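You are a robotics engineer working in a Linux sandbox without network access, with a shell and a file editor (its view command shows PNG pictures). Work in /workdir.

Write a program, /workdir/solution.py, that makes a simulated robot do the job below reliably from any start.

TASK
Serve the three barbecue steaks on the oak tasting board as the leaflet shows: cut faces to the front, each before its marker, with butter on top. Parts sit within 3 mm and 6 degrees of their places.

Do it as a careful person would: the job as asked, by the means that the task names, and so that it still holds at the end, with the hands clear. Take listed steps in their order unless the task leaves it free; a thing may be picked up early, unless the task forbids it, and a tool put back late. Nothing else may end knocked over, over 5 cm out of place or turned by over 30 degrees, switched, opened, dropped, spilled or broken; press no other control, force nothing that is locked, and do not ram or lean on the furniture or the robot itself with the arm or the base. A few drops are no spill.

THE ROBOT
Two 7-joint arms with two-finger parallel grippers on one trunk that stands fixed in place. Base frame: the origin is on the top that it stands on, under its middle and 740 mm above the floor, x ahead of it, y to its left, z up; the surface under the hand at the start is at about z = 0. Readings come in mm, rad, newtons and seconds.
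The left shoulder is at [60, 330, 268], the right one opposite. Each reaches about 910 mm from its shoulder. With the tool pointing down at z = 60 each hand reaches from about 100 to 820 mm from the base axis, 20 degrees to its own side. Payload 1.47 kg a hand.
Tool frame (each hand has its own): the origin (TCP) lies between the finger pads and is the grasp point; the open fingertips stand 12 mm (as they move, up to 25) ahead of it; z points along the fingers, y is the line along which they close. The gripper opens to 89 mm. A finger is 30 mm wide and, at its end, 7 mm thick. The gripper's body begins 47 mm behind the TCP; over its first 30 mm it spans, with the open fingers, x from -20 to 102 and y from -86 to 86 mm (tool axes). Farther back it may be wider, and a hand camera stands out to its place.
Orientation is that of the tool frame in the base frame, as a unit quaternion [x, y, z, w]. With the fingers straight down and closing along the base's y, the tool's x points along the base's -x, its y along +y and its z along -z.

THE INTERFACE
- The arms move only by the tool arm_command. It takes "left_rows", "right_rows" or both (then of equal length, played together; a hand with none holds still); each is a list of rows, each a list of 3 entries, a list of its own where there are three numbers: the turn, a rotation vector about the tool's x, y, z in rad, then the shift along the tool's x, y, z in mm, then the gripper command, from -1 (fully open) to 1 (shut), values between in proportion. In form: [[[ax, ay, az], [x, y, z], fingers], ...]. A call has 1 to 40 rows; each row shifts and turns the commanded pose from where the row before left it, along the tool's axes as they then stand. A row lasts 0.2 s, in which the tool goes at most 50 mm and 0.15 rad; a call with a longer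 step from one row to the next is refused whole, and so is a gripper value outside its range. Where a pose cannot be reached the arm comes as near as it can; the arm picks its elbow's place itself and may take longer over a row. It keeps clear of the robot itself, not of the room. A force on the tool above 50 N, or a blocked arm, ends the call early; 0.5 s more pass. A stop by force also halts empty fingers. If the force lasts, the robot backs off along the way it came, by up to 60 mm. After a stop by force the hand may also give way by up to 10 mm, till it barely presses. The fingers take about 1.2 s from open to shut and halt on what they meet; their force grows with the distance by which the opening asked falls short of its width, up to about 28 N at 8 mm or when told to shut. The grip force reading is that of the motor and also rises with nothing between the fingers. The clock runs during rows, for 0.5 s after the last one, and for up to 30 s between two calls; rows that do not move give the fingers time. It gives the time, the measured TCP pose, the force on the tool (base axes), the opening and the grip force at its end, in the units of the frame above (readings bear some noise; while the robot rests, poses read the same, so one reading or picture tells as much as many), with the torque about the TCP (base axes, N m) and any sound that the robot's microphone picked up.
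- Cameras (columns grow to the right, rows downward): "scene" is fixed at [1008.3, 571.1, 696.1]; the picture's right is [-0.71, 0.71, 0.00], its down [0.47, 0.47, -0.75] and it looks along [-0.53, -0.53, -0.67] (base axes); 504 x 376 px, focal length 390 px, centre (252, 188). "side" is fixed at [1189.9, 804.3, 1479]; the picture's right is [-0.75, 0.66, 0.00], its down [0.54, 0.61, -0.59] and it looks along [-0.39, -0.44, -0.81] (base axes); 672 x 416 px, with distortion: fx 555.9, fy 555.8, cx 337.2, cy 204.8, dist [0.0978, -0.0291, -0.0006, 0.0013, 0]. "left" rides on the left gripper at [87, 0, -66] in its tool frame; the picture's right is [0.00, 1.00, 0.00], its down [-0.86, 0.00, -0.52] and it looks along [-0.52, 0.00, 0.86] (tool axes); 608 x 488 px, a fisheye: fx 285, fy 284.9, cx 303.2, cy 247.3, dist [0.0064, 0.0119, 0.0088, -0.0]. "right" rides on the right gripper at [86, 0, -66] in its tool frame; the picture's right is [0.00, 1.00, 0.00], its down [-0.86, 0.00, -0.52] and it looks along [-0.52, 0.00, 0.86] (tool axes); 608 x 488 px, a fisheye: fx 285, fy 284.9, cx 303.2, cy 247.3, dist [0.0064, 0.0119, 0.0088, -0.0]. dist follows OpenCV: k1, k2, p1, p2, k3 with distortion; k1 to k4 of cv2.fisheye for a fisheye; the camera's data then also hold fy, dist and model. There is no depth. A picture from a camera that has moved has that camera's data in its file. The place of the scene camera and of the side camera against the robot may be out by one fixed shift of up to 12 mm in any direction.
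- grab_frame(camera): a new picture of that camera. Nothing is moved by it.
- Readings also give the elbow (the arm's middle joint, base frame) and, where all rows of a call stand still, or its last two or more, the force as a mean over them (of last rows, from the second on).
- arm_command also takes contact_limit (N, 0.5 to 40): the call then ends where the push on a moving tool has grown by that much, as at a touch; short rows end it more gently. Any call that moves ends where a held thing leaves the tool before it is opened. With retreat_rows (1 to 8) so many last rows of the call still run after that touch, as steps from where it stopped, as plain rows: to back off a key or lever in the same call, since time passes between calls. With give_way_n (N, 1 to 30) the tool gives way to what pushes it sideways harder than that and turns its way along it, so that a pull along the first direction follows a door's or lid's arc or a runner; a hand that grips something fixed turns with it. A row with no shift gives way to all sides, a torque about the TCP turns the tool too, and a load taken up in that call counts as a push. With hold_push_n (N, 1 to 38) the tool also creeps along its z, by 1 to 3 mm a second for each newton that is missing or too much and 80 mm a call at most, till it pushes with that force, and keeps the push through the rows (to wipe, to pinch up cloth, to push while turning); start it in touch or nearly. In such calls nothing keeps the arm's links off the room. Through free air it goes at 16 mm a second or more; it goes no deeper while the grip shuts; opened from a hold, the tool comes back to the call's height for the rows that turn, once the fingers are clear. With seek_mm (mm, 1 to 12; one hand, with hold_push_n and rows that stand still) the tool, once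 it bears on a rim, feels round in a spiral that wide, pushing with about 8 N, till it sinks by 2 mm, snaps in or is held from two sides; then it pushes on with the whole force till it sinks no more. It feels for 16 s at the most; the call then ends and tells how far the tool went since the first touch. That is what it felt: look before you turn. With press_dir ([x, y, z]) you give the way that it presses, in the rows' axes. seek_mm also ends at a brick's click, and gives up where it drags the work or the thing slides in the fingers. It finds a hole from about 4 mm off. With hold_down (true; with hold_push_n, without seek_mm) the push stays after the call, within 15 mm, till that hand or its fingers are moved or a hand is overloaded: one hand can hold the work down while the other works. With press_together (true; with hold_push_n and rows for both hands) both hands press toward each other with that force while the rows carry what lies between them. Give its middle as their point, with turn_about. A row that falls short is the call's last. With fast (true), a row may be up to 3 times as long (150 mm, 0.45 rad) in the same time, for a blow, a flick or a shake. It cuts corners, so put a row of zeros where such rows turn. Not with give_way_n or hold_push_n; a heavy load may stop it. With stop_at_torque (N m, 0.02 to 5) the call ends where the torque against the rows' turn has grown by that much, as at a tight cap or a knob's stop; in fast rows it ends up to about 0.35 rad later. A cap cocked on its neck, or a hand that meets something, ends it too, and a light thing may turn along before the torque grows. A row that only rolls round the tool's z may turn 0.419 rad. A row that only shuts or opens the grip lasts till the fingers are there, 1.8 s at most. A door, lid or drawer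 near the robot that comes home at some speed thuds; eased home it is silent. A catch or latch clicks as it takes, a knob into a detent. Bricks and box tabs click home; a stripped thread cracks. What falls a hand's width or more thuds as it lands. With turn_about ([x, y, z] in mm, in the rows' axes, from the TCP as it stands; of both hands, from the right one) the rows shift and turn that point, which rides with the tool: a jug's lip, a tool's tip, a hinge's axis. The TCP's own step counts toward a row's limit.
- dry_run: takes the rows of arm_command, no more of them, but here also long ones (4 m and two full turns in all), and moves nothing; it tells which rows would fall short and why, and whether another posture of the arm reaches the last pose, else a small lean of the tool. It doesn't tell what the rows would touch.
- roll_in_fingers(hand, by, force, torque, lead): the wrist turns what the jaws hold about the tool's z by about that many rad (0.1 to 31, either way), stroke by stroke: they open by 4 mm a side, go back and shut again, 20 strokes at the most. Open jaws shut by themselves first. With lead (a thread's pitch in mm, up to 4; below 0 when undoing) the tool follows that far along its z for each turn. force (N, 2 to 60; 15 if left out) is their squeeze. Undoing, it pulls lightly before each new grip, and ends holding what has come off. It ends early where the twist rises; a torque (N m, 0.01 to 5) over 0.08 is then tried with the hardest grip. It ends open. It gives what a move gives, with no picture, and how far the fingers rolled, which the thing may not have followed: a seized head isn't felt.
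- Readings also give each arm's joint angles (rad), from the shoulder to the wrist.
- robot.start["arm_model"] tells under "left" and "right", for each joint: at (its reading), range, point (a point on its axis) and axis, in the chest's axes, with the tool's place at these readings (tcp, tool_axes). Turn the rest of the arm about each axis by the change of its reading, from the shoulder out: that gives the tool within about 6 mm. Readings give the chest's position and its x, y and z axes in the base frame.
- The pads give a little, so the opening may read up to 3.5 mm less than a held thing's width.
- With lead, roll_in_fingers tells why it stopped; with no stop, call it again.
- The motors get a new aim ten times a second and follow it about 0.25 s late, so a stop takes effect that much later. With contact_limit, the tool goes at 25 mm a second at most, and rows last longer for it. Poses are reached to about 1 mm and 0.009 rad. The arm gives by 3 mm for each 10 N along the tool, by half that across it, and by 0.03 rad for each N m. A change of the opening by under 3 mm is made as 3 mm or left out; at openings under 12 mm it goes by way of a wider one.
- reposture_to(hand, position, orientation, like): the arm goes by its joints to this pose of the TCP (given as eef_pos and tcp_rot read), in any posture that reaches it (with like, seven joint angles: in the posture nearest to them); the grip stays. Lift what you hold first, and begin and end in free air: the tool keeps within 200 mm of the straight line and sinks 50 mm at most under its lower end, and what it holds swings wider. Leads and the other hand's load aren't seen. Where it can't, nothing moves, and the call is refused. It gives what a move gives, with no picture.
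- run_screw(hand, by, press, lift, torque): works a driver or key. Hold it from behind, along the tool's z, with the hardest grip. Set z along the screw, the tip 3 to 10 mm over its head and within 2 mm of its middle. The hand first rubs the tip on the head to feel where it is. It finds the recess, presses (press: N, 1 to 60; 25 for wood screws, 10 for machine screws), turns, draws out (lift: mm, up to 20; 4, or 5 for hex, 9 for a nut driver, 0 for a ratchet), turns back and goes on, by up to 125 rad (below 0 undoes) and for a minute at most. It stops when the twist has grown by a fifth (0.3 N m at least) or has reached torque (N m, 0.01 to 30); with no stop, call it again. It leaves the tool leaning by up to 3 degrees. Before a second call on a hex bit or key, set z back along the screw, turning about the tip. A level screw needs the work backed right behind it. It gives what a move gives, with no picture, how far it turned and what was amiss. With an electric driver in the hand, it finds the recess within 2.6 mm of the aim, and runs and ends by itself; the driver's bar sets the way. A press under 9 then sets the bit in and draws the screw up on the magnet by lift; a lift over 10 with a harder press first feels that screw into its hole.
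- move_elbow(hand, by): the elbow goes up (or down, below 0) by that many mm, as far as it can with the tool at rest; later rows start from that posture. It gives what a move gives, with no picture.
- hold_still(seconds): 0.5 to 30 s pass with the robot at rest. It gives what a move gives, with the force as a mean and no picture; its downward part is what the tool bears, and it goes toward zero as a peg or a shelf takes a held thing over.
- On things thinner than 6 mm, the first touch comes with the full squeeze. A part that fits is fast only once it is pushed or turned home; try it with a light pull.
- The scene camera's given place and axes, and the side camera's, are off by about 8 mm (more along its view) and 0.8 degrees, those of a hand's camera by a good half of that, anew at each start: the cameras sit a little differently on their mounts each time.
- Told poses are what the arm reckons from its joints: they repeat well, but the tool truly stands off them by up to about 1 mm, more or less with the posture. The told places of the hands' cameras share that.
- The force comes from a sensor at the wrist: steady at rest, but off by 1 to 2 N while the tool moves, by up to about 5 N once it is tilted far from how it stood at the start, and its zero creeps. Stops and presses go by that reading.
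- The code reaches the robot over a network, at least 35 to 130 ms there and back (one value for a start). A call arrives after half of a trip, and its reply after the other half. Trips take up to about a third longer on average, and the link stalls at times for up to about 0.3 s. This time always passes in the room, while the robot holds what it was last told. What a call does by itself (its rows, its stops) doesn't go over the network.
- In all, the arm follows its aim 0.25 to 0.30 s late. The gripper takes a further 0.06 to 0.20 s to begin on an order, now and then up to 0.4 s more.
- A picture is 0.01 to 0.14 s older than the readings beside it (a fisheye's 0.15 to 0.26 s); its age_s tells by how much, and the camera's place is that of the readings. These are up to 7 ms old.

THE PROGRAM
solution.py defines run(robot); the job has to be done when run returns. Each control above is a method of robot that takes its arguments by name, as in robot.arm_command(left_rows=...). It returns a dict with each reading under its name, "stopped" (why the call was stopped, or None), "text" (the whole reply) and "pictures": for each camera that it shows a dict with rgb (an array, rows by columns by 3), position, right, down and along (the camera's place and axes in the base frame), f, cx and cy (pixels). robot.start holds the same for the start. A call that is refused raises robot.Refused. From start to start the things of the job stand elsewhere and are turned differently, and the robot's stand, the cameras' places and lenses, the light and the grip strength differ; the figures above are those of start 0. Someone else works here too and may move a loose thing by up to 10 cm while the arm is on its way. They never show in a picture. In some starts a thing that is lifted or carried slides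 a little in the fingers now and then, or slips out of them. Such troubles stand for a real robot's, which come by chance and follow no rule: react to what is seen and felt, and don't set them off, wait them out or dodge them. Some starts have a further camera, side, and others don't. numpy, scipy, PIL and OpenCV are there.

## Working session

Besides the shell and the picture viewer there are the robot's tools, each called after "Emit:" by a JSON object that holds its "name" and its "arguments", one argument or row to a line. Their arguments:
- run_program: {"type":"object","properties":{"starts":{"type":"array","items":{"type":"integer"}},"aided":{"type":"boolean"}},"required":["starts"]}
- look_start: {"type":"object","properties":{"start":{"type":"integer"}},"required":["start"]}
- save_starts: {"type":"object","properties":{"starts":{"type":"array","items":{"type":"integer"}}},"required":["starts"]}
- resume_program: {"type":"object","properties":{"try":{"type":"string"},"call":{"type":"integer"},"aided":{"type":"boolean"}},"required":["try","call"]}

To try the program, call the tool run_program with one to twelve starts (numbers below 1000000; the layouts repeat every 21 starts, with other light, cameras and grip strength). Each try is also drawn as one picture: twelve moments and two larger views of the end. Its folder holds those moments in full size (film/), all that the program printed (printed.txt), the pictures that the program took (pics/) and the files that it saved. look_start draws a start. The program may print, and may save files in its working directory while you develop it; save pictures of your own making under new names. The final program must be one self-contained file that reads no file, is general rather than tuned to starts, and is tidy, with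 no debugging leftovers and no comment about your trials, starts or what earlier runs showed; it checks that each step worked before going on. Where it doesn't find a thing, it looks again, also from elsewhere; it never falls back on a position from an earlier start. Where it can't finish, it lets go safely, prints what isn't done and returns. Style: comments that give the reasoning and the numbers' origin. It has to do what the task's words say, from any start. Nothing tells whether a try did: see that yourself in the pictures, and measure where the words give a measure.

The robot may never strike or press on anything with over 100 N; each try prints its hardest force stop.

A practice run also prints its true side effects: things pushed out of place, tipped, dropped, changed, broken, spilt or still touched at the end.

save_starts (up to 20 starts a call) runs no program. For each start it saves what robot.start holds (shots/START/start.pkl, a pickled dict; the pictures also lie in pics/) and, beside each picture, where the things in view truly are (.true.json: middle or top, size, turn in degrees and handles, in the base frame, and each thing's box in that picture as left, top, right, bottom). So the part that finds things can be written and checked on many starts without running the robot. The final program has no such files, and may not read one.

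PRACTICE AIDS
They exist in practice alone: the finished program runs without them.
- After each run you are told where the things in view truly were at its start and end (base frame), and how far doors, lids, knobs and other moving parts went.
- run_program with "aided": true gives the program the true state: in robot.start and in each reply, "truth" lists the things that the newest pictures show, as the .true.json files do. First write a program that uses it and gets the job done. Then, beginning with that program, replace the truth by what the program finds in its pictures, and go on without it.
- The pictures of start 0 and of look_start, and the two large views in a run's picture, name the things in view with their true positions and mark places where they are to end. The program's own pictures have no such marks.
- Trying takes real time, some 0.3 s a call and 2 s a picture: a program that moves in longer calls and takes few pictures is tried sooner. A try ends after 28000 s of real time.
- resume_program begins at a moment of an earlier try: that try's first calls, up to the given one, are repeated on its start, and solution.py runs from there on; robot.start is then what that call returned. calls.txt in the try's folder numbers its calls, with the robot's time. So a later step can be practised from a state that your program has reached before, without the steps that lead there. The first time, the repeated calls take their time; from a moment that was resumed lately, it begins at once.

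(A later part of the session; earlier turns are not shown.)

View /workdir/v/c2_s10.png

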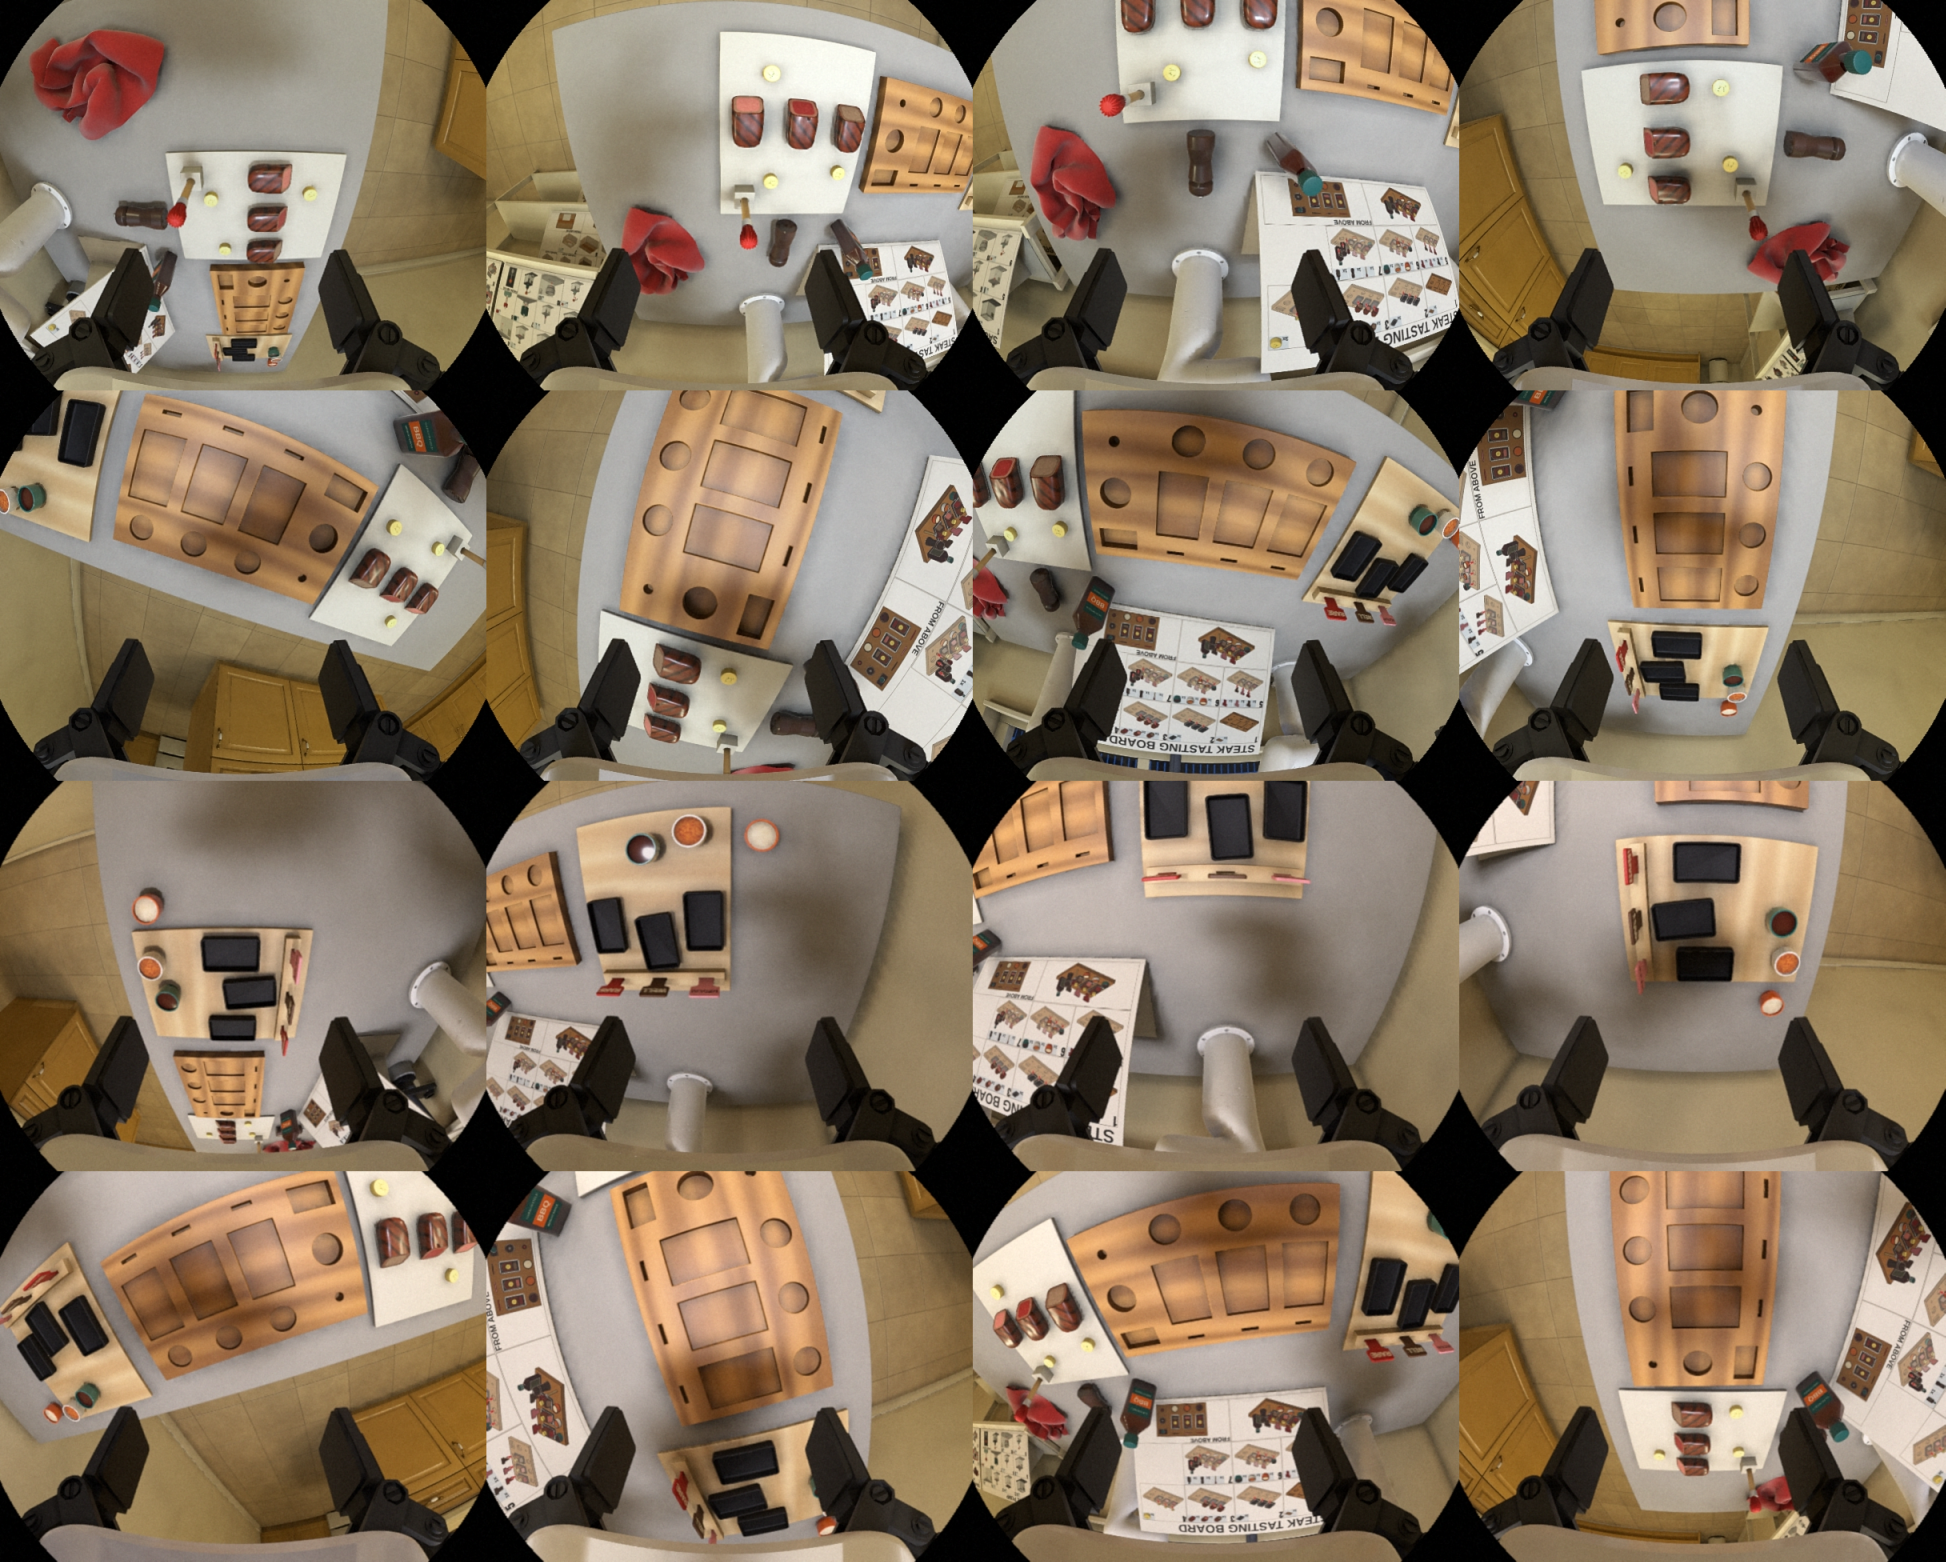

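Emit:
{"name": "run_program", "arguments": {
  "starts": [1,2,3,4,5,6,7,8,9,11,12,13],
  "aided": true
}}

```text
start 1: the program ran to its end; ended at 86 s after 54 calls; force stops 0; side effects: none; picture: runs/009_start1/film.png
truly, at the start (base frame, mm): oak tasting board middle [514.0, 38.0, 11.0], turned -14.0 degrees; cast iron dish middle [517.0, -447.0, 18.0], turned 161.0 degrees; rare steak middle [550.0, 320.0, 24.0], turned 90.0 degrees; herb butter round middle [659.0, 446.0, 12.0], turned 98.0 degrees; rare marker middle [417.0, -248.0, 43.0], turned 90.0 degrees; barbecue sauce dip middle [628.0, -327.0, 25.0], turned 90.0 degrees; cast iron dish middle [515.0, -328.0, 18.0], turned 90.0 degrees; medium steak middle [550.0, 400.0, 24.0], turned 90.0 degrees; herb butter round middle [650.0, 265.0, 16.0], turned 15.0 degrees; medium marker middle [418.0, -408.0, 43.0], turned 90.0 degrees; chili flakes dip middle [627.0, -247.0, 25.0], turned 90.0 degrees; cast iron dish middle [514.0, -248.0, 18.0], turned 90.0 degrees; well done steak middle [550.0, 240.0, 24.0], turned 90.0 degrees; herb butter round middle [354.0, 398.0, 7.0], turned 84.0 degrees; well done marker middle [418.0, -328.0, 43.0], turned 90.0 degrees; horseradish dip middle [682.0, -405.0, 25.0], turned -25.0 degrees
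truly, at the end (base frame, mm): oak tasting board middle [514.0, 38.0, 11.0], turned -14.0 degrees; cast iron dish middle [517.0, -447.0, 18.0], turned 161.0 degrees; rare steak middle [550.0, 320.0, 24.0], turned 90.0 degrees; herb butter round middle [659.0, 446.0, 12.0], turned 98.0 degrees; rare marker middle [417.0, -248.0, 43.0], turned 90.0 degrees; barbecue sauce dip middle [628.0, -327.0, 25.0], turned 90.0 degrees; cast iron dish middle [515.0, -328.0, 18.0], turned 90.0 degrees; medium steak middle [550.0, 400.0, 24.0], turned 90.0 degrees; herb butter round middle [650.0, 265.0, 16.0], turned 15.0 degrees; medium marker middle [418.0, -408.0, 43.0], turned 90.0 degrees; chili flakes dip middle [627.0, -247.0, 25.0], turned 90.0 degrees; cast iron dish middle [514.0, -248.0, 18.0], turned 90.0 degrees; well done steak middle [550.0, 240.0, 24.0], turned 90.0 degrees; herb butter round middle [354.0, 398.0, 7.0], turned 84.0 degrees; well done marker middle [418.0, -328.0, 43.0], turned 90.0 degrees; horseradish dip middle [682.0, -405.0, 25.0], turned -25.0 degrees

start 2: the program ran to its end; ended at 86 s after 54 calls; force stops 0; side effects: none; picture: runs/009_start2/film.png
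truly, at the start (base frame, mm): oak tasting board middle [476.0, -4.0, 11.0], turned 92.0 degrees; cast iron dish middle [498.0, -438.0, 18.0], turned -109.0 degrees; rare steak middle [555.0, 320.0, 24.0], turned 93.0 degrees; herb butter round middle [484.0, 231.0, 16.0], turned -31.0 degrees; rare marker middle [424.0, -235.0, 43.0], turned 86.0 degrees; barbecue sauce dip middle [643.0, -322.0, 25.0], turned 65.0 degrees; cast iron dish middle [515.0, -322.0, 18.0], turned 86.0 degrees; medium steak middle [558.0, 408.0, 24.0], turned 152.0 degrees; herb butter round middle [621.0, 298.0, 16.0], turned 163.0 degrees; medium marker middle [413.0, -395.0, 43.0], turned 86.0 degrees; chili flakes dip middle [634.0, -251.0, 25.0], turned 86.0 degrees; cast iron dish middle [521.0, -242.0, 18.0], turned 86.0 degrees; well done steak middle [560.0, 240.0, 24.0], turned 93.0 degrees; herb butter round middle [692.0, 330.0, 12.0], turned -46.0 degrees; well done marker middle [419.0, -315.0, 43.0], turned 86.0 degrees; horseradish dip middle [692.0, -409.0, 21.0], turned 180.0 degrees
truly, at the end (base frame, mm): oak tasting board middle [476.0, -4.0, 11.0], turned 92.0 degrees; cast iron dish middle [498.0, -438.0, 18.0], turned -109.0 degrees; rare steak middle [555.0, 320.0, 24.0], turned 93.0 degrees; herb butter round middle [484.0, 231.0, 16.0], turned -31.0 degrees; rare marker middle [424.0, -235.0, 43.0], turned 86.0 degrees; barbecue sauce dip middle [643.0, -322.0, 25.0], turned 65.0 degrees; cast iron dish middle [515.0, -322.0, 18.0], turned 86.0 degrees; medium steak middle [558.0, 408.0, 24.0], turned 152.0 degrees; herb butter round middle [621.0, 298.0, 16.0], turned 163.0 degrees; medium marker middle [413.0, -395.0, 43.0], turned 86.0 degrees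; chili flakes dip middle [634.0, -251.0, 25.0], turned 86.0 degrees; cast iron dish middle [521.0, -242.0, 18.0], turned 86.0 degrees; well done steak middle [560.0, 240.0, 24.0], turned 93.0 degrees; herb butter round middle [692.0, 330.0, 12.0], turned -46.0 degrees; well done marker middle [419.0, -315.0, 43.0], turned 86.0 degrees; horseradish dip middle [692.0, -409.0, 21.0], turned 180.0 degrees

start 3: the program ran to its end; ended at 95 s after 55 calls; force stops 0; side effects: none; picture: runs/009_start3/film.png
truly, at the start (base frame, mm): oak tasting board middle [532.0, -5.0, 11.0], turned 97.0 degrees; cast iron dish middle [572.0, -407.0, 18.0], turned 76.0 degrees; rare steak middle [562.0, 321.0, 24.0], turned 92.0 degrees; herb butter round middle [673.0, 220.0, 16.0], turned 119.0 degrees; rare marker middle [415.0, -240.0, 43.0], turned 90.0 degrees; barbecue sauce dip middle [625.0, -320.0, 25.0], turned 90.0 degrees; cast iron dish middle [512.0, -320.0, 18.0], turned 90.0 degrees; medium steak middle [559.0, 400.0, 24.0], turned 92.0 degrees; herb butter round middle [677.0, 357.0, 16.0], turned 31.0 degrees; medium marker middle [415.0, -400.0, 43.0], turned 90.0 degrees; chili flakes dip middle [600.0, -248.0, 25.0], turned 105.0 degrees; cast iron dish middle [512.0, -240.0, 18.0], turned 90.0 degrees; well done steak middle [565.0, 241.0, 24.0], turned 92.0 degrees; herb butter round middle [354.0, 332.0, 7.0], turned -44.0 degrees; well done marker middle [415.0, -320.0, 43.0], turned 90.0 degrees; horseradish dip middle [675.0, -475.0, 16.0], turned 70.0 degrees
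truly, at the end (base frame, mm): oak tasting board middle [532.0, -5.0, 11.0], turned 97.0 degrees; cast iron dish middle [572.0, -407.0, 18.0], turned 76.0 degrees; rare steak middle [562.0, 321.0, 24.0], turned 92.0 degrees; herb butter round middle [673.0, 220.0, 16.0], turned 119.0 degrees; rare marker middle [415.0, -240.0, 43.0], turned 90.0 degrees; barbecue sauce dip middle [625.0, -320.0, 25.0], turned 90.0 degrees; cast iron dish middle [512.0, -320.0, 18.0], turned 90.0 degrees; medium steak middle [559.0, 400.0, 24.0], turned 92.0 degrees; herb butter round middle [677.0, 357.0, 16.0], turned 31.0 degrees; medium marker middle [415.0, -400.0, 43.0], turned 90.0 degrees; chili flakes dip middle [600.0, -248.0, 25.0], turned 105.0 degrees; cast iron dish middle [512.0, -240.0, 18.0], turned 90.0 degrees; well done steak middle [565.0, 241.0, 24.0], turned 92.0 degrees; herb butter round middle [354.0, 332.0, 7.0], turned -44.0 degrees; well done marker middle [415.0, -320.0, 43.0], turned 90.0 degrees; horseradish dip middle [675.0, -475.0, 16.0], turned 70.0 degrees

start 4: the program ran to its end; ended at 83 s after 53 calls; force stops 0; side effects: none; picture: runs/009_start4/film.png
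truly, at the start (base frame, mm): oak tasting board middle [476.0, -13.0, 11.0], turned 94.0 degrees; cast iron dish middle [508.0, -420.0, 18.0], turned 171.0 degrees; rare steak middle [550.0, 320.0, 24.0], turned 90.0 degrees; herb butter round middle [671.0, 232.0, 16.0], turned -19.0 degrees; rare marker middle [415.0, -240.0, 43.0], turned 90.0 degrees; barbecue sauce dip middle [625.0, -320.0, 25.0], turned 90.0 degrees; cast iron dish middle [512.0, -320.0, 18.0], turned 90.0 degrees; medium steak middle [550.0, 400.0, 24.0], turned 90.0 degrees; herb butter round middle [638.0, 356.0, 16.0], turned -14.0 degrees; medium marker middle [415.0, -400.0, 43.0], turned 90.0 degrees; chili flakes dip middle [625.0, -240.0, 25.0], turned 90.0 degrees; cast iron dish middle [512.0, -240.0, 18.0], turned 90.0 degrees; well done steak middle [550.0, 240.0, 24.0], turned 90.0 degrees; herb butter round middle [465.0, 393.0, 16.0], turned -82.0 degrees; well done marker middle [415.0, -320.0, 43.0], turned 90.0 degrees; horseradish dip middle [668.0, -477.0, 16.0], turned 126.0 degrees
truly, at the end (base frame, mm): oak tasting board middle [476.0, -13.0, 11.0], turned 94.0 degrees; cast iron dish middle [508.0, -420.0, 18.0], turned 171.0 degrees; rare steak middle [550.0, 320.0, 24.0], turned 90.0 degrees; herb butter round middle [671.0, 232.0, 16.0], turned -19.0 degrees; rare marker middle [415.0, -240.0, 43.0], turned 90.0 degrees; barbecue sauce dip middle [625.0, -320.0, 25.0], turned 90.0 degrees; cast iron dish middle [512.0, -320.0, 18.0], turned 90.0 degrees; medium steak middle [550.0, 400.0, 24.0], turned 90.0 degrees; herb butter round middle [638.0, 356.0, 16.0], turned -14.0 degrees; medium marker middle [415.0, -400.0, 43.0], turned 90.0 degrees; chili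 flakes dip middle [625.0, -240.0, 25.0], turned 90.0 degrees; cast iron dish middle [512.0, -240.0, 18.0], turned 90.0 degrees; well done steak middle [550.0, 240.0, 24.0], turned 90.0 degrees; herb butter round middle [465.0, 393.0, 16.0], turned -82.0 degrees; well done marker middle [415.0, -320.0, 43.0], turned 90.0 degrees; horseradish dip middle [668.0, -477.0, 16.0], turned 126.0 degrees

start 5: the program ran to its end; ended at 79 s after 49 calls; force stops 0; side effects: none; picture: runs/009_start5/film.png
truly, at the start (base frame, mm): oak tasting board middle [536.0, -90.0, 11.0], turned 91.0 degrees; cast iron dish middle [559.0, -546.0, 17.0], turned -16.0 degrees; rare steak middle [550.0, 220.0, 24.0], turned 90.0 degrees; herb butter round middle [664.0, 142.0, 16.0], turned 107.0 degrees; rare marker middle [423.0, -341.0, 43.0], turned 91.0 degrees; barbecue sauce dip middle [615.0, -409.0, 25.0], turned 61.0 degrees; cast iron dish middle [521.0, -420.0, 18.0], turned 91.0 degrees; medium steak middle [550.0, 300.0, 24.0], turned 90.0 degrees; herb butter round middle [660.0, 293.0, 16.0], turned 159.0 degrees; medium marker middle [425.0, -501.0, 43.0], turned 91.0 degrees; chili flakes dip middle [633.0, -338.0, 25.0], turned 91.0 degrees; cast iron dish middle [520.0, -340.0, 18.0], turned 91.0 degrees; well done steak middle [550.0, 140.0, 24.0], turned 90.0 degrees; herb butter round middle [686.0, 205.0, 12.0], turned 10.0 degrees; well done marker middle [424.0, -421.0, 43.0], turned 91.0 degrees; horseradish dip middle [673.0, -512.0, 25.0], turned -35.0 degrees
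truly, at the end (base frame, mm): oak tasting board middle [536.0, -90.0, 11.0], turned 91.0 degrees; cast iron dish middle [559.0, -546.0, 17.0], turned -16.0 degrees; rare steak middle [550.0, 220.0, 24.0], turned 90.0 degrees; herb butter round middle [664.0, 142.0, 16.0], turned 107.0 degrees; rare marker middle [423.0, -341.0, 43.0], turned 91.0 degrees; barbecue sauce dip middle [615.0, -409.0, 25.0], turned 61.0 degrees; cast iron dish middle [521.0, -420.0, 18.0], turned 91.0 degrees; medium steak middle [550.0, 300.0, 24.0], turned 90.0 degrees; herb butter round middle [660.0, 293.0, 16.0], turned 159.0 degrees; medium marker middle [425.0, -501.0, 43.0], turned 91.0 degrees; chili flakes dip middle [633.0, -338.0, 25.0], turned 91.0 degrees; cast iron dish middle [520.0, -340.0, 18.0], turned 91.0 degrees; well done steak middle [550.0, 140.0, 24.0], turned 90.0 degrees; herb butter round middle [686.0, 205.0, 12.0], turned 10.0 degrees; well done marker middle [424.0, -421.0, 43.0], turned 91.0 degrees; horseradish dip middle [673.0, -512.0, 25.0], turned -35.0 degrees

start 6: the program ran to its end; ended at 85 s after 54 calls; force stops 0; side effects: none; picture: runs/009_start6/film.png
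truly, at the start (base frame, mm): oak tasting board middle [536.0, -14.0, 11.0], turned 90.0 degrees; cast iron dish middle [499.0, -478.0, 14.0], turned 141.0 degrees; rare steak middle [550.0, 320.0, 24.0], turned 90.0 degrees; herb butter round middle [673.0, 185.0, 12.0], turned 2.0 degrees; rare marker middle [415.0, -240.0, 43.0], turned 90.0 degrees; barbecue sauce dip middle [613.0, -348.0, 25.0], turned 15.0 degrees; cast iron dish middle [512.0, -320.0, 18.0], turned 90.0 degrees; medium steak middle [550.0, 400.0, 24.0], turned 90.0 degrees; herb butter round middle [590.0, 249.0, 16.0], turned -141.0 degrees; medium marker middle [415.0, -400.0, 43.0], turned 90.0 degrees; chili flakes dip middle [625.0, -240.0, 25.0], turned 90.0 degrees; cast iron dish middle [512.0, -240.0, 18.0], turned 90.0 degrees; well done steak middle [523.0, 240.0, 24.0], turned 9.0 degrees; herb butter round middle [635.0, 372.0, 16.0], turned 118.0 degrees; well done marker middle [415.0, -320.0, 43.0], turned 90.0 degrees; horseradish dip middle [658.0, -410.0, 25.0], turned -2.0 degrees
truly, at the end (base frame, mm): oak tasting board middle [536.0, -14.0, 11.0], turned 90.0 degrees; cast iron dish middle [499.0, -478.0, 14.0], turned 141.0 degrees; rare steak middle [550.0, 320.0, 24.0], turned 90.0 degrees; herb butter round middle [673.0, 185.0, 12.0], turned 2.0 degrees; rare marker middle [415.0, -240.0, 43.0], turned 90.0 degrees; barbecue sauce dip middle [613.0, -348.0, 25.0], turned 15.0 degrees; cast iron dish middle [512.0, -320.0, 18.0], turned 90.0 degrees; medium steak middle [550.0, 400.0, 24.0], turned 90.0 degrees; herb butter round middle [590.0, 249.0, 16.0], turned -141.0 degrees; medium marker middle [415.0, -400.0, 43.0], turned 90.0 degrees; chili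 flakes dip middle [625.0, -240.0, 25.0], turned 90.0 degrees; cast iron dish middle [512.0, -240.0, 18.0], turned 90.0 degrees; well done steak middle [523.0, 240.0, 24.0], turned 9.0 degrees; herb butter round middle [635.0, 372.0, 16.0], turned 118.0 degrees; well done marker middle [415.0, -320.0, 43.0], turned 90.0 degrees; horseradish dip middle [658.0, -410.0, 25.0], turned -2.0 degrees

start 7: the program ran to its end; ended at 88 s after 53 calls; force stops 0; side effects: none; picture: runs/009_start7/film.png
truly, at the start (base frame, mm): oak tasting board middle [505.0, -9.0, 11.0], turned 16.0 degrees; cast iron dish middle [531.0, -419.0, 18.0], turned 1.0 degrees; rare steak middle [575.0, 309.0, 24.0], turned 90.0 degrees; herb butter round middle [646.0, 192.0, 16.0], turned -133.0 degrees; rare marker middle [416.0, -250.0, 43.0], turned 90.0 degrees; barbecue sauce dip middle [605.0, -345.0, 25.0], turned 98.0 degrees; cast iron dish middle [513.0, -329.0, 18.0], turned 90.0 degrees; medium steak middle [588.0, 402.0, 24.0], turned -52.0 degrees; herb butter round middle [683.0, 279.0, 16.0], turned -130.0 degrees; medium marker middle [416.0, -410.0, 43.0], turned 90.0 degrees; chili flakes dip middle [635.0, -275.0, 25.0], turned 13.0 degrees; cast iron dish middle [513.0, -249.0, 18.0], turned 90.0 degrees; well done steak middle [575.0, 229.0, 24.0], turned 90.0 degrees; herb butter round middle [511.0, 401.0, 16.0], turned 28.0 degrees; well done marker middle [416.0, -330.0, 43.0], turned 90.0 degrees; horseradish dip middle [697.0, -395.0, 21.0], turned -32.0 degrees
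truly, at the end (base frame, mm): oak tasting board middle [505.0, -9.0, 11.0], turned 16.0 degrees; cast iron dish middle [531.0, -419.0, 18.0], turned 1.0 degrees; rare steak middle [575.0, 309.0, 24.0], turned 90.0 degrees; herb butter round middle [646.0, 192.0, 16.0], turned -133.0 degrees; rare marker middle [416.0, -250.0, 43.0], turned 90.0 degrees; barbecue sauce dip middle [605.0, -345.0, 25.0], turned 98.0 degrees; cast iron dish middle [513.0, -329.0, 18.0], turned 90.0 degrees; medium steak middle [588.0, 402.0, 24.0], turned -52.0 degrees; herb butter round middle [683.0, 279.0, 16.0], turned -130.0 degrees; medium marker middle [416.0, -410.0, 43.0], turned 90.0 degrees; chili flakes dip middle [635.0, -275.0, 25.0], turned 13.0 degrees; cast iron dish middle [513.0, -249.0, 18.0], turned 90.0 degrees; well done steak middle [575.0, 229.0, 24.0], turned 90.0 degrees; herb butter round middle [511.0, 401.0, 16.0], turned 28.0 degrees; well done marker middle [416.0, -330.0, 43.0], turned 90.0 degrees; horseradish dip middle [697.0, -395.0, 21.0], turned -32.0 degrees

start 8: the program ran to its end; ended at 96 s after 55 calls; force stops 0; side effects: none; picture: runs/009_start8/film.png
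truly, at the start (base frame, mm): oak tasting board middle [488.0, 0.0, 11.0], turned 92.0 degrees; cast iron dish middle [500.0, -454.0, 16.0], turned -5.0 degrees; rare steak middle [550.0, 320.0, 24.0], turned 90.0 degrees; herb butter round middle [649.0, 192.0, 11.0], turned 7.0 degrees; rare marker middle [415.0, -240.0, 43.0], turned 90.0 degrees; barbecue sauce dip middle [625.0, -320.0, 25.0], turned 90.0 degrees; cast iron dish middle [512.0, -320.0, 18.0], turned 90.0 degrees; medium steak middle [550.0, 400.0, 24.0], turned 90.0 degrees; herb butter round middle [688.0, 332.0, 12.0], turned -49.0 degrees; medium marker middle [415.0, -400.0, 43.0], turned 90.0 degrees; chili flakes dip middle [625.0, -240.0, 25.0], turned 90.0 degrees; cast iron dish middle [512.0, -240.0, 18.0], turned 90.0 degrees; well done steak middle [550.0, 240.0, 24.0], turned 90.0 degrees; herb butter round middle [649.0, 384.0, 16.0], turned -41.0 degrees; well done marker middle [415.0, -320.0, 43.0], turned 90.0 degrees; horseradish dip middle [581.0, -399.0, 25.0], turned -26.0 degrees
truly, at the end (base frame, mm): oak tasting board middle [488.0, 0.0, 11.0], turned 92.0 degrees; cast iron dish middle [500.0, -454.0, 16.0], turned -5.0 degrees; rare steak middle [550.0, 320.0, 24.0], turned 90.0 degrees; herb butter round middle [649.0, 192.0, 11.0], turned 7.0 degrees; rare marker middle [415.0, -240.0, 43.0], turned 90.0 degrees; barbecue sauce dip middle [625.0, -320.0, 25.0], turned 90.0 degrees; cast iron dish middle [512.0, -320.0, 18.0], turned 90.0 degrees; medium steak middle [550.0, 400.0, 24.0], turned 90.0 degrees; herb butter round middle [688.0, 332.0, 12.0], turned -49.0 degrees; medium marker middle [415.0, -400.0, 43.0], turned 90.0 degrees; chili flakes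 dip middle [625.0, -240.0, 25.0], turned 90.0 degrees; cast iron dish middle [512.0, -240.0, 18.0], turned 90.0 degrees; well done steak middle [550.0, 240.0, 24.0], turned 90.0 degrees; herb butter round middle [649.0, 384.0, 16.0], turned -41.0 degrees; well done marker middle [415.0, -320.0, 43.0], turned 90.0 degrees; horseradish dip middle [581.0, -399.0, 25.0], turned -26.0 degrees

start 9: the program ran to its end; ended at 88 s after 53 calls; force stops 0; side effects: none; picture: runs/009_start9/film.png
truly, at the start (base frame, mm): oak tasting board middle [516.0, 1.0, 11.0], turned 87.0 degrees; cast iron dish middle [497.0, -479.0, 14.0], turned -156.0 degrees; rare steak middle [550.0, 320.0, 24.0], turned 90.0 degrees; herb butter round middle [671.0, 185.0, 7.0], turned -32.0 degrees; rare marker middle [415.0, -240.0, 43.0], turned 90.0 degrees; barbecue sauce dip middle [607.0, -339.0, 25.0], turned -98.0 degrees; cast iron dish middle [512.0, -320.0, 18.0], turned 90.0 degrees; medium steak middle [550.0, 400.0, 24.0], turned 90.0 degrees; herb butter round middle [436.0, 318.0, 16.0], turned 109.0 degrees; medium marker middle [415.0, -400.0, 43.0], turned 90.0 degrees; chili flakes dip middle [601.0, -246.0, 25.0], turned 111.0 degrees; cast iron dish middle [512.0, -240.0, 18.0], turned 90.0 degrees; well done steak middle [550.0, 240.0, 24.0], turned 90.0 degrees; herb butter round middle [468.0, 387.0, 16.0], turned -157.0 degrees; well done marker middle [415.0, -320.0, 43.0], turned 90.0 degrees; horseradish dip middle [693.0, -233.0, 21.0], turned 76.0 degrees
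truly, at the end (base frame, mm): oak tasting board middle [516.0, 1.0, 11.0], turned 87.0 degrees; cast iron dish middle [497.0, -479.0, 14.0], turned -156.0 degrees; rare steak middle [550.0, 320.0, 24.0], turned 90.0 degrees; herb butter round middle [671.0, 185.0, 7.0], turned -32.0 degrees; rare marker middle [415.0, -240.0, 43.0], turned 90.0 degrees; barbecue sauce dip middle [607.0, -339.0, 25.0], turned -98.0 degrees; cast iron dish middle [512.0, -320.0, 18.0], turned 90.0 degrees; medium steak middle [550.0, 400.0, 24.0], turned 90.0 degrees; herb butter round middle [436.0, 318.0, 16.0], turned 109.0 degrees; medium marker middle [415.0, -400.0, 43.0], turned 90.0 degrees; chili flakes dip middle [601.0, -246.0, 25.0], turned 111.0 degrees; cast iron dish middle [512.0, -240.0, 18.0], turned 90.0 degrees; well done steak middle [550.0, 240.0, 24.0], turned 90.0 degrees; herb butter round middle [468.0, 387.0, 16.0], turned -157.0 degrees; well done marker middle [415.0, -320.0, 43.0], turned 90.0 degrees; horseradish dip middle [693.0, -233.0, 21.0], turned 76.0 degrees

start 11: the program ran to its end; ended at 84 s after 54 calls; force stops 0; side effects: none; picture: runs/009_start11/film.png
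truly, at the start (base frame, mm): oak tasting board middle [507.0, -6.0, 11.0], turned 85.0 degrees; cast iron dish middle [526.0, -402.0, 18.0], turned 87.0 degrees; rare steak middle [568.0, 313.0, 24.0], turned 96.0 degrees; herb butter round middle [688.0, 240.0, 11.0], turned 45.0 degrees; rare marker middle [436.0, -238.0, 43.0], turned 87.0 degrees; barbecue sauce dip middle [643.0, -328.0, 25.0], turned 87.0 degrees; cast iron dish middle [530.0, -323.0, 18.0], turned 87.0 degrees; medium steak middle [550.0, 400.0, 24.0], turned 90.0 degrees; herb butter round middle [481.0, 281.0, 16.0], turned -27.0 degrees; medium marker middle [429.0, -398.0, 43.0], turned 87.0 degrees; chili flakes dip middle [646.0, -248.0, 25.0], turned 87.0 degrees; cast iron dish middle [517.0, -238.0, 18.0], turned 103.0 degrees; well done steak middle [550.0, 240.0, 24.0], turned 90.0 degrees; herb butter round middle [469.0, 415.0, 16.0], turned 87.0 degrees; well done marker middle [433.0, -318.0, 43.0], turned 87.0 degrees; horseradish dip middle [651.0, -435.0, 25.0], turned 165.0 degrees
truly, at the end (base frame, mm): oak tasting board middle [507.0, -6.0, 11.0], turned 85.0 degrees; cast iron dish middle [526.0, -402.0, 18.0], turned 87.0 degrees; rare steak middle [568.0, 313.0, 24.0], turned 96.0 degrees; herb butter round middle [688.0, 240.0, 11.0], turned 45.0 degrees; rare marker middle [436.0, -238.0, 43.0], turned 87.0 degrees; barbecue sauce dip middle [643.0, -328.0, 25.0], turned 87.0 degrees; cast iron dish middle [530.0, -323.0, 18.0], turned 87.0 degrees; medium steak middle [550.0, 400.0, 24.0], turned 90.0 degrees; herb butter round middle [481.0, 281.0, 16.0], turned -27.0 degrees; medium marker middle [429.0, -398.0, 43.0], turned 87.0 degrees; chili flakes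 dip middle [646.0, -248.0, 25.0], turned 87.0 degrees; cast iron dish middle [517.0, -238.0, 18.0], turned 103.0 degrees; well done steak middle [550.0, 240.0, 24.0], turned 90.0 degrees; herb butter round middle [469.0, 415.0, 16.0], turned 87.0 degrees; well done marker middle [433.0, -318.0, 43.0], turned 87.0 degrees; horseradish dip middle [651.0, -435.0, 25.0], turned 165.0 degrees

start 12: the program ran to its end; ended at 91 s after 54 calls; force stops 0; side effects: none; picture: runs/009_start12/film.png
truly, at the start (base frame, mm): oak tasting board middle [540.0, -6.0, 11.0], turned 88.0 degrees; cast iron dish middle [492.0, -448.0, 17.0], turned -125.0 degrees; rare steak middle [550.0, 320.0, 24.0], turned 90.0 degrees; herb butter round middle [647.0, 439.0, 16.0], turned -78.0 degrees; rare marker middle [415.0, -240.0, 43.0], turned 90.0 degrees; barbecue sauce dip middle [625.0, -320.0, 25.0], turned 90.0 degrees; cast iron dish middle [512.0, -320.0, 18.0], turned 90.0 degrees; medium steak middle [550.0, 400.0, 24.0], turned 90.0 degrees; herb butter round middle [440.0, 323.0, 16.0], turned 116.0 degrees; medium marker middle [415.0, -400.0, 43.0], turned 90.0 degrees; chili flakes dip middle [597.0, -258.0, 25.0], turned -76.0 degrees; cast iron dish middle [512.0, -240.0, 18.0], turned 90.0 degrees; well done steak middle [550.0, 240.0, 24.0], turned 90.0 degrees; herb butter round middle [690.0, 297.0, 11.0], turned 80.0 degrees; well done marker middle [415.0, -320.0, 43.0], turned 90.0 degrees; horseradish dip middle [600.0, -475.0, 16.0], turned -115.0 degrees
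truly, at the end (base frame, mm): oak tasting board middle [540.0, -6.0, 11.0], turned 88.0 degrees; cast iron dish middle [492.0, -448.0, 17.0], turned -125.0 degrees; rare steak middle [550.0, 320.0, 24.0], turned 90.0 degrees; herb butter round middle [647.0, 439.0, 16.0], turned -78.0 degrees; rare marker middle [415.0, -240.0, 43.0], turned 90.0 degrees; barbecue sauce dip middle [625.0, -320.0, 25.0], turned 90.0 degrees; cast iron dish middle [512.0, -320.0, 18.0], turned 90.0 degrees; medium steak middle [550.0, 400.0, 24.0], turned 90.0 degrees; herb butter round middle [440.0, 323.0, 16.0], turned 116.0 degrees; medium marker middle [415.0, -400.0, 43.0], turned 90.0 degrees; chili flakes dip middle [597.0, -258.0, 25.0], turned -76.0 degrees; cast iron dish middle [512.0, -240.0, 18.0], turned 90.0 degrees; well done steak middle [550.0, 240.0, 24.0], turned 90.0 degrees; herb butter round middle [690.0, 297.0, 11.0], turned 80.0 degrees; well done marker middle [415.0, -320.0, 43.0], turned 90.0 degrees; horseradish dip middle [600.0, -475.0, 16.0], turned -115.0 degrees

start 13: the program ran to its end; ended at 87 s after 53 calls; force stops 0; side effects: none; picture: runs/009_start13/film.png
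truly, at the start (base frame, mm): oak tasting board middle [535.0, -3.0, 11.0], turned 94.0 degrees; cast iron dish middle [512.0, -400.0, 18.0], turned 90.0 degrees; rare steak middle [550.0, 320.0, 24.0], turned 90.0 degrees; herb butter round middle [675.0, 221.0, 16.0], turned -124.0 degrees; rare marker middle [415.0, -240.0, 43.0], turned 90.0 degrees; barbecue sauce dip middle [641.0, -323.0, 25.0], turned -73.0 degrees; cast iron dish middle [512.0, -320.0, 18.0], turned 90.0 degrees; medium steak middle [550.0, 400.0, 24.0], turned 90.0 degrees; herb butter round middle [450.0, 352.0, 16.0], turned 101.0 degrees; medium marker middle [415.0, -400.0, 43.0], turned 90.0 degrees; chili flakes dip middle [644.0, -249.0, 25.0], turned 80.0 degrees; cast iron dish middle [512.0, -240.0, 18.0], turned 90.0 degrees; well done steak middle [550.0, 240.0, 24.0], turned 90.0 degrees; herb butter round middle [354.0, 302.0, 7.0], turned -20.0 degrees; well done marker middle [415.0, -320.0, 43.0], turned 90.0 degrees; horseradish dip middle [600.0, -475.0, 16.0], turned 91.0 degrees
truly, at the end (base frame, mm): oak tasting board middle [535.0, -3.0, 11.0], turned 94.0 degrees; cast iron dish middle [512.0, -400.0, 18.0], turned 90.0 degrees; rare steak middle [550.0, 320.0, 24.0], turned 90.0 degrees; herb butter round middle [675.0, 221.0, 16.0], turned -124.0 degrees; rare marker middle [415.0, -240.0, 43.0], turned 90.0 degrees; barbecue sauce dip middle [641.0, -323.0, 25.0], turned -73.0 degrees; cast iron dish middle [512.0, -320.0, 18.0], turned 90.0 degrees; medium steak middle [550.0, 400.0, 24.0], turned 90.0 degrees; herb butter round middle [450.0, 352.0, 16.0], turned 101.0 degrees; medium marker middle [415.0, -400.0, 43.0], turned 90.0 degrees; chili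 flakes dip middle [644.0, -249.0, 25.0], turned 80.0 degrees; cast iron dish middle [512.0, -240.0, 18.0], turned 90.0 degrees; well done steak middle [550.0, 240.0, 24.0], turned 90.0 degrees; herb butter round middle [354.0, 302.0, 7.0], turned -20.0 degrees; well done marker middle [415.0, -320.0, 43.0], turned 90.0 degrees; horseradish dip middle [600.0, -475.0, 16.0], turned 91.0 degrees
```

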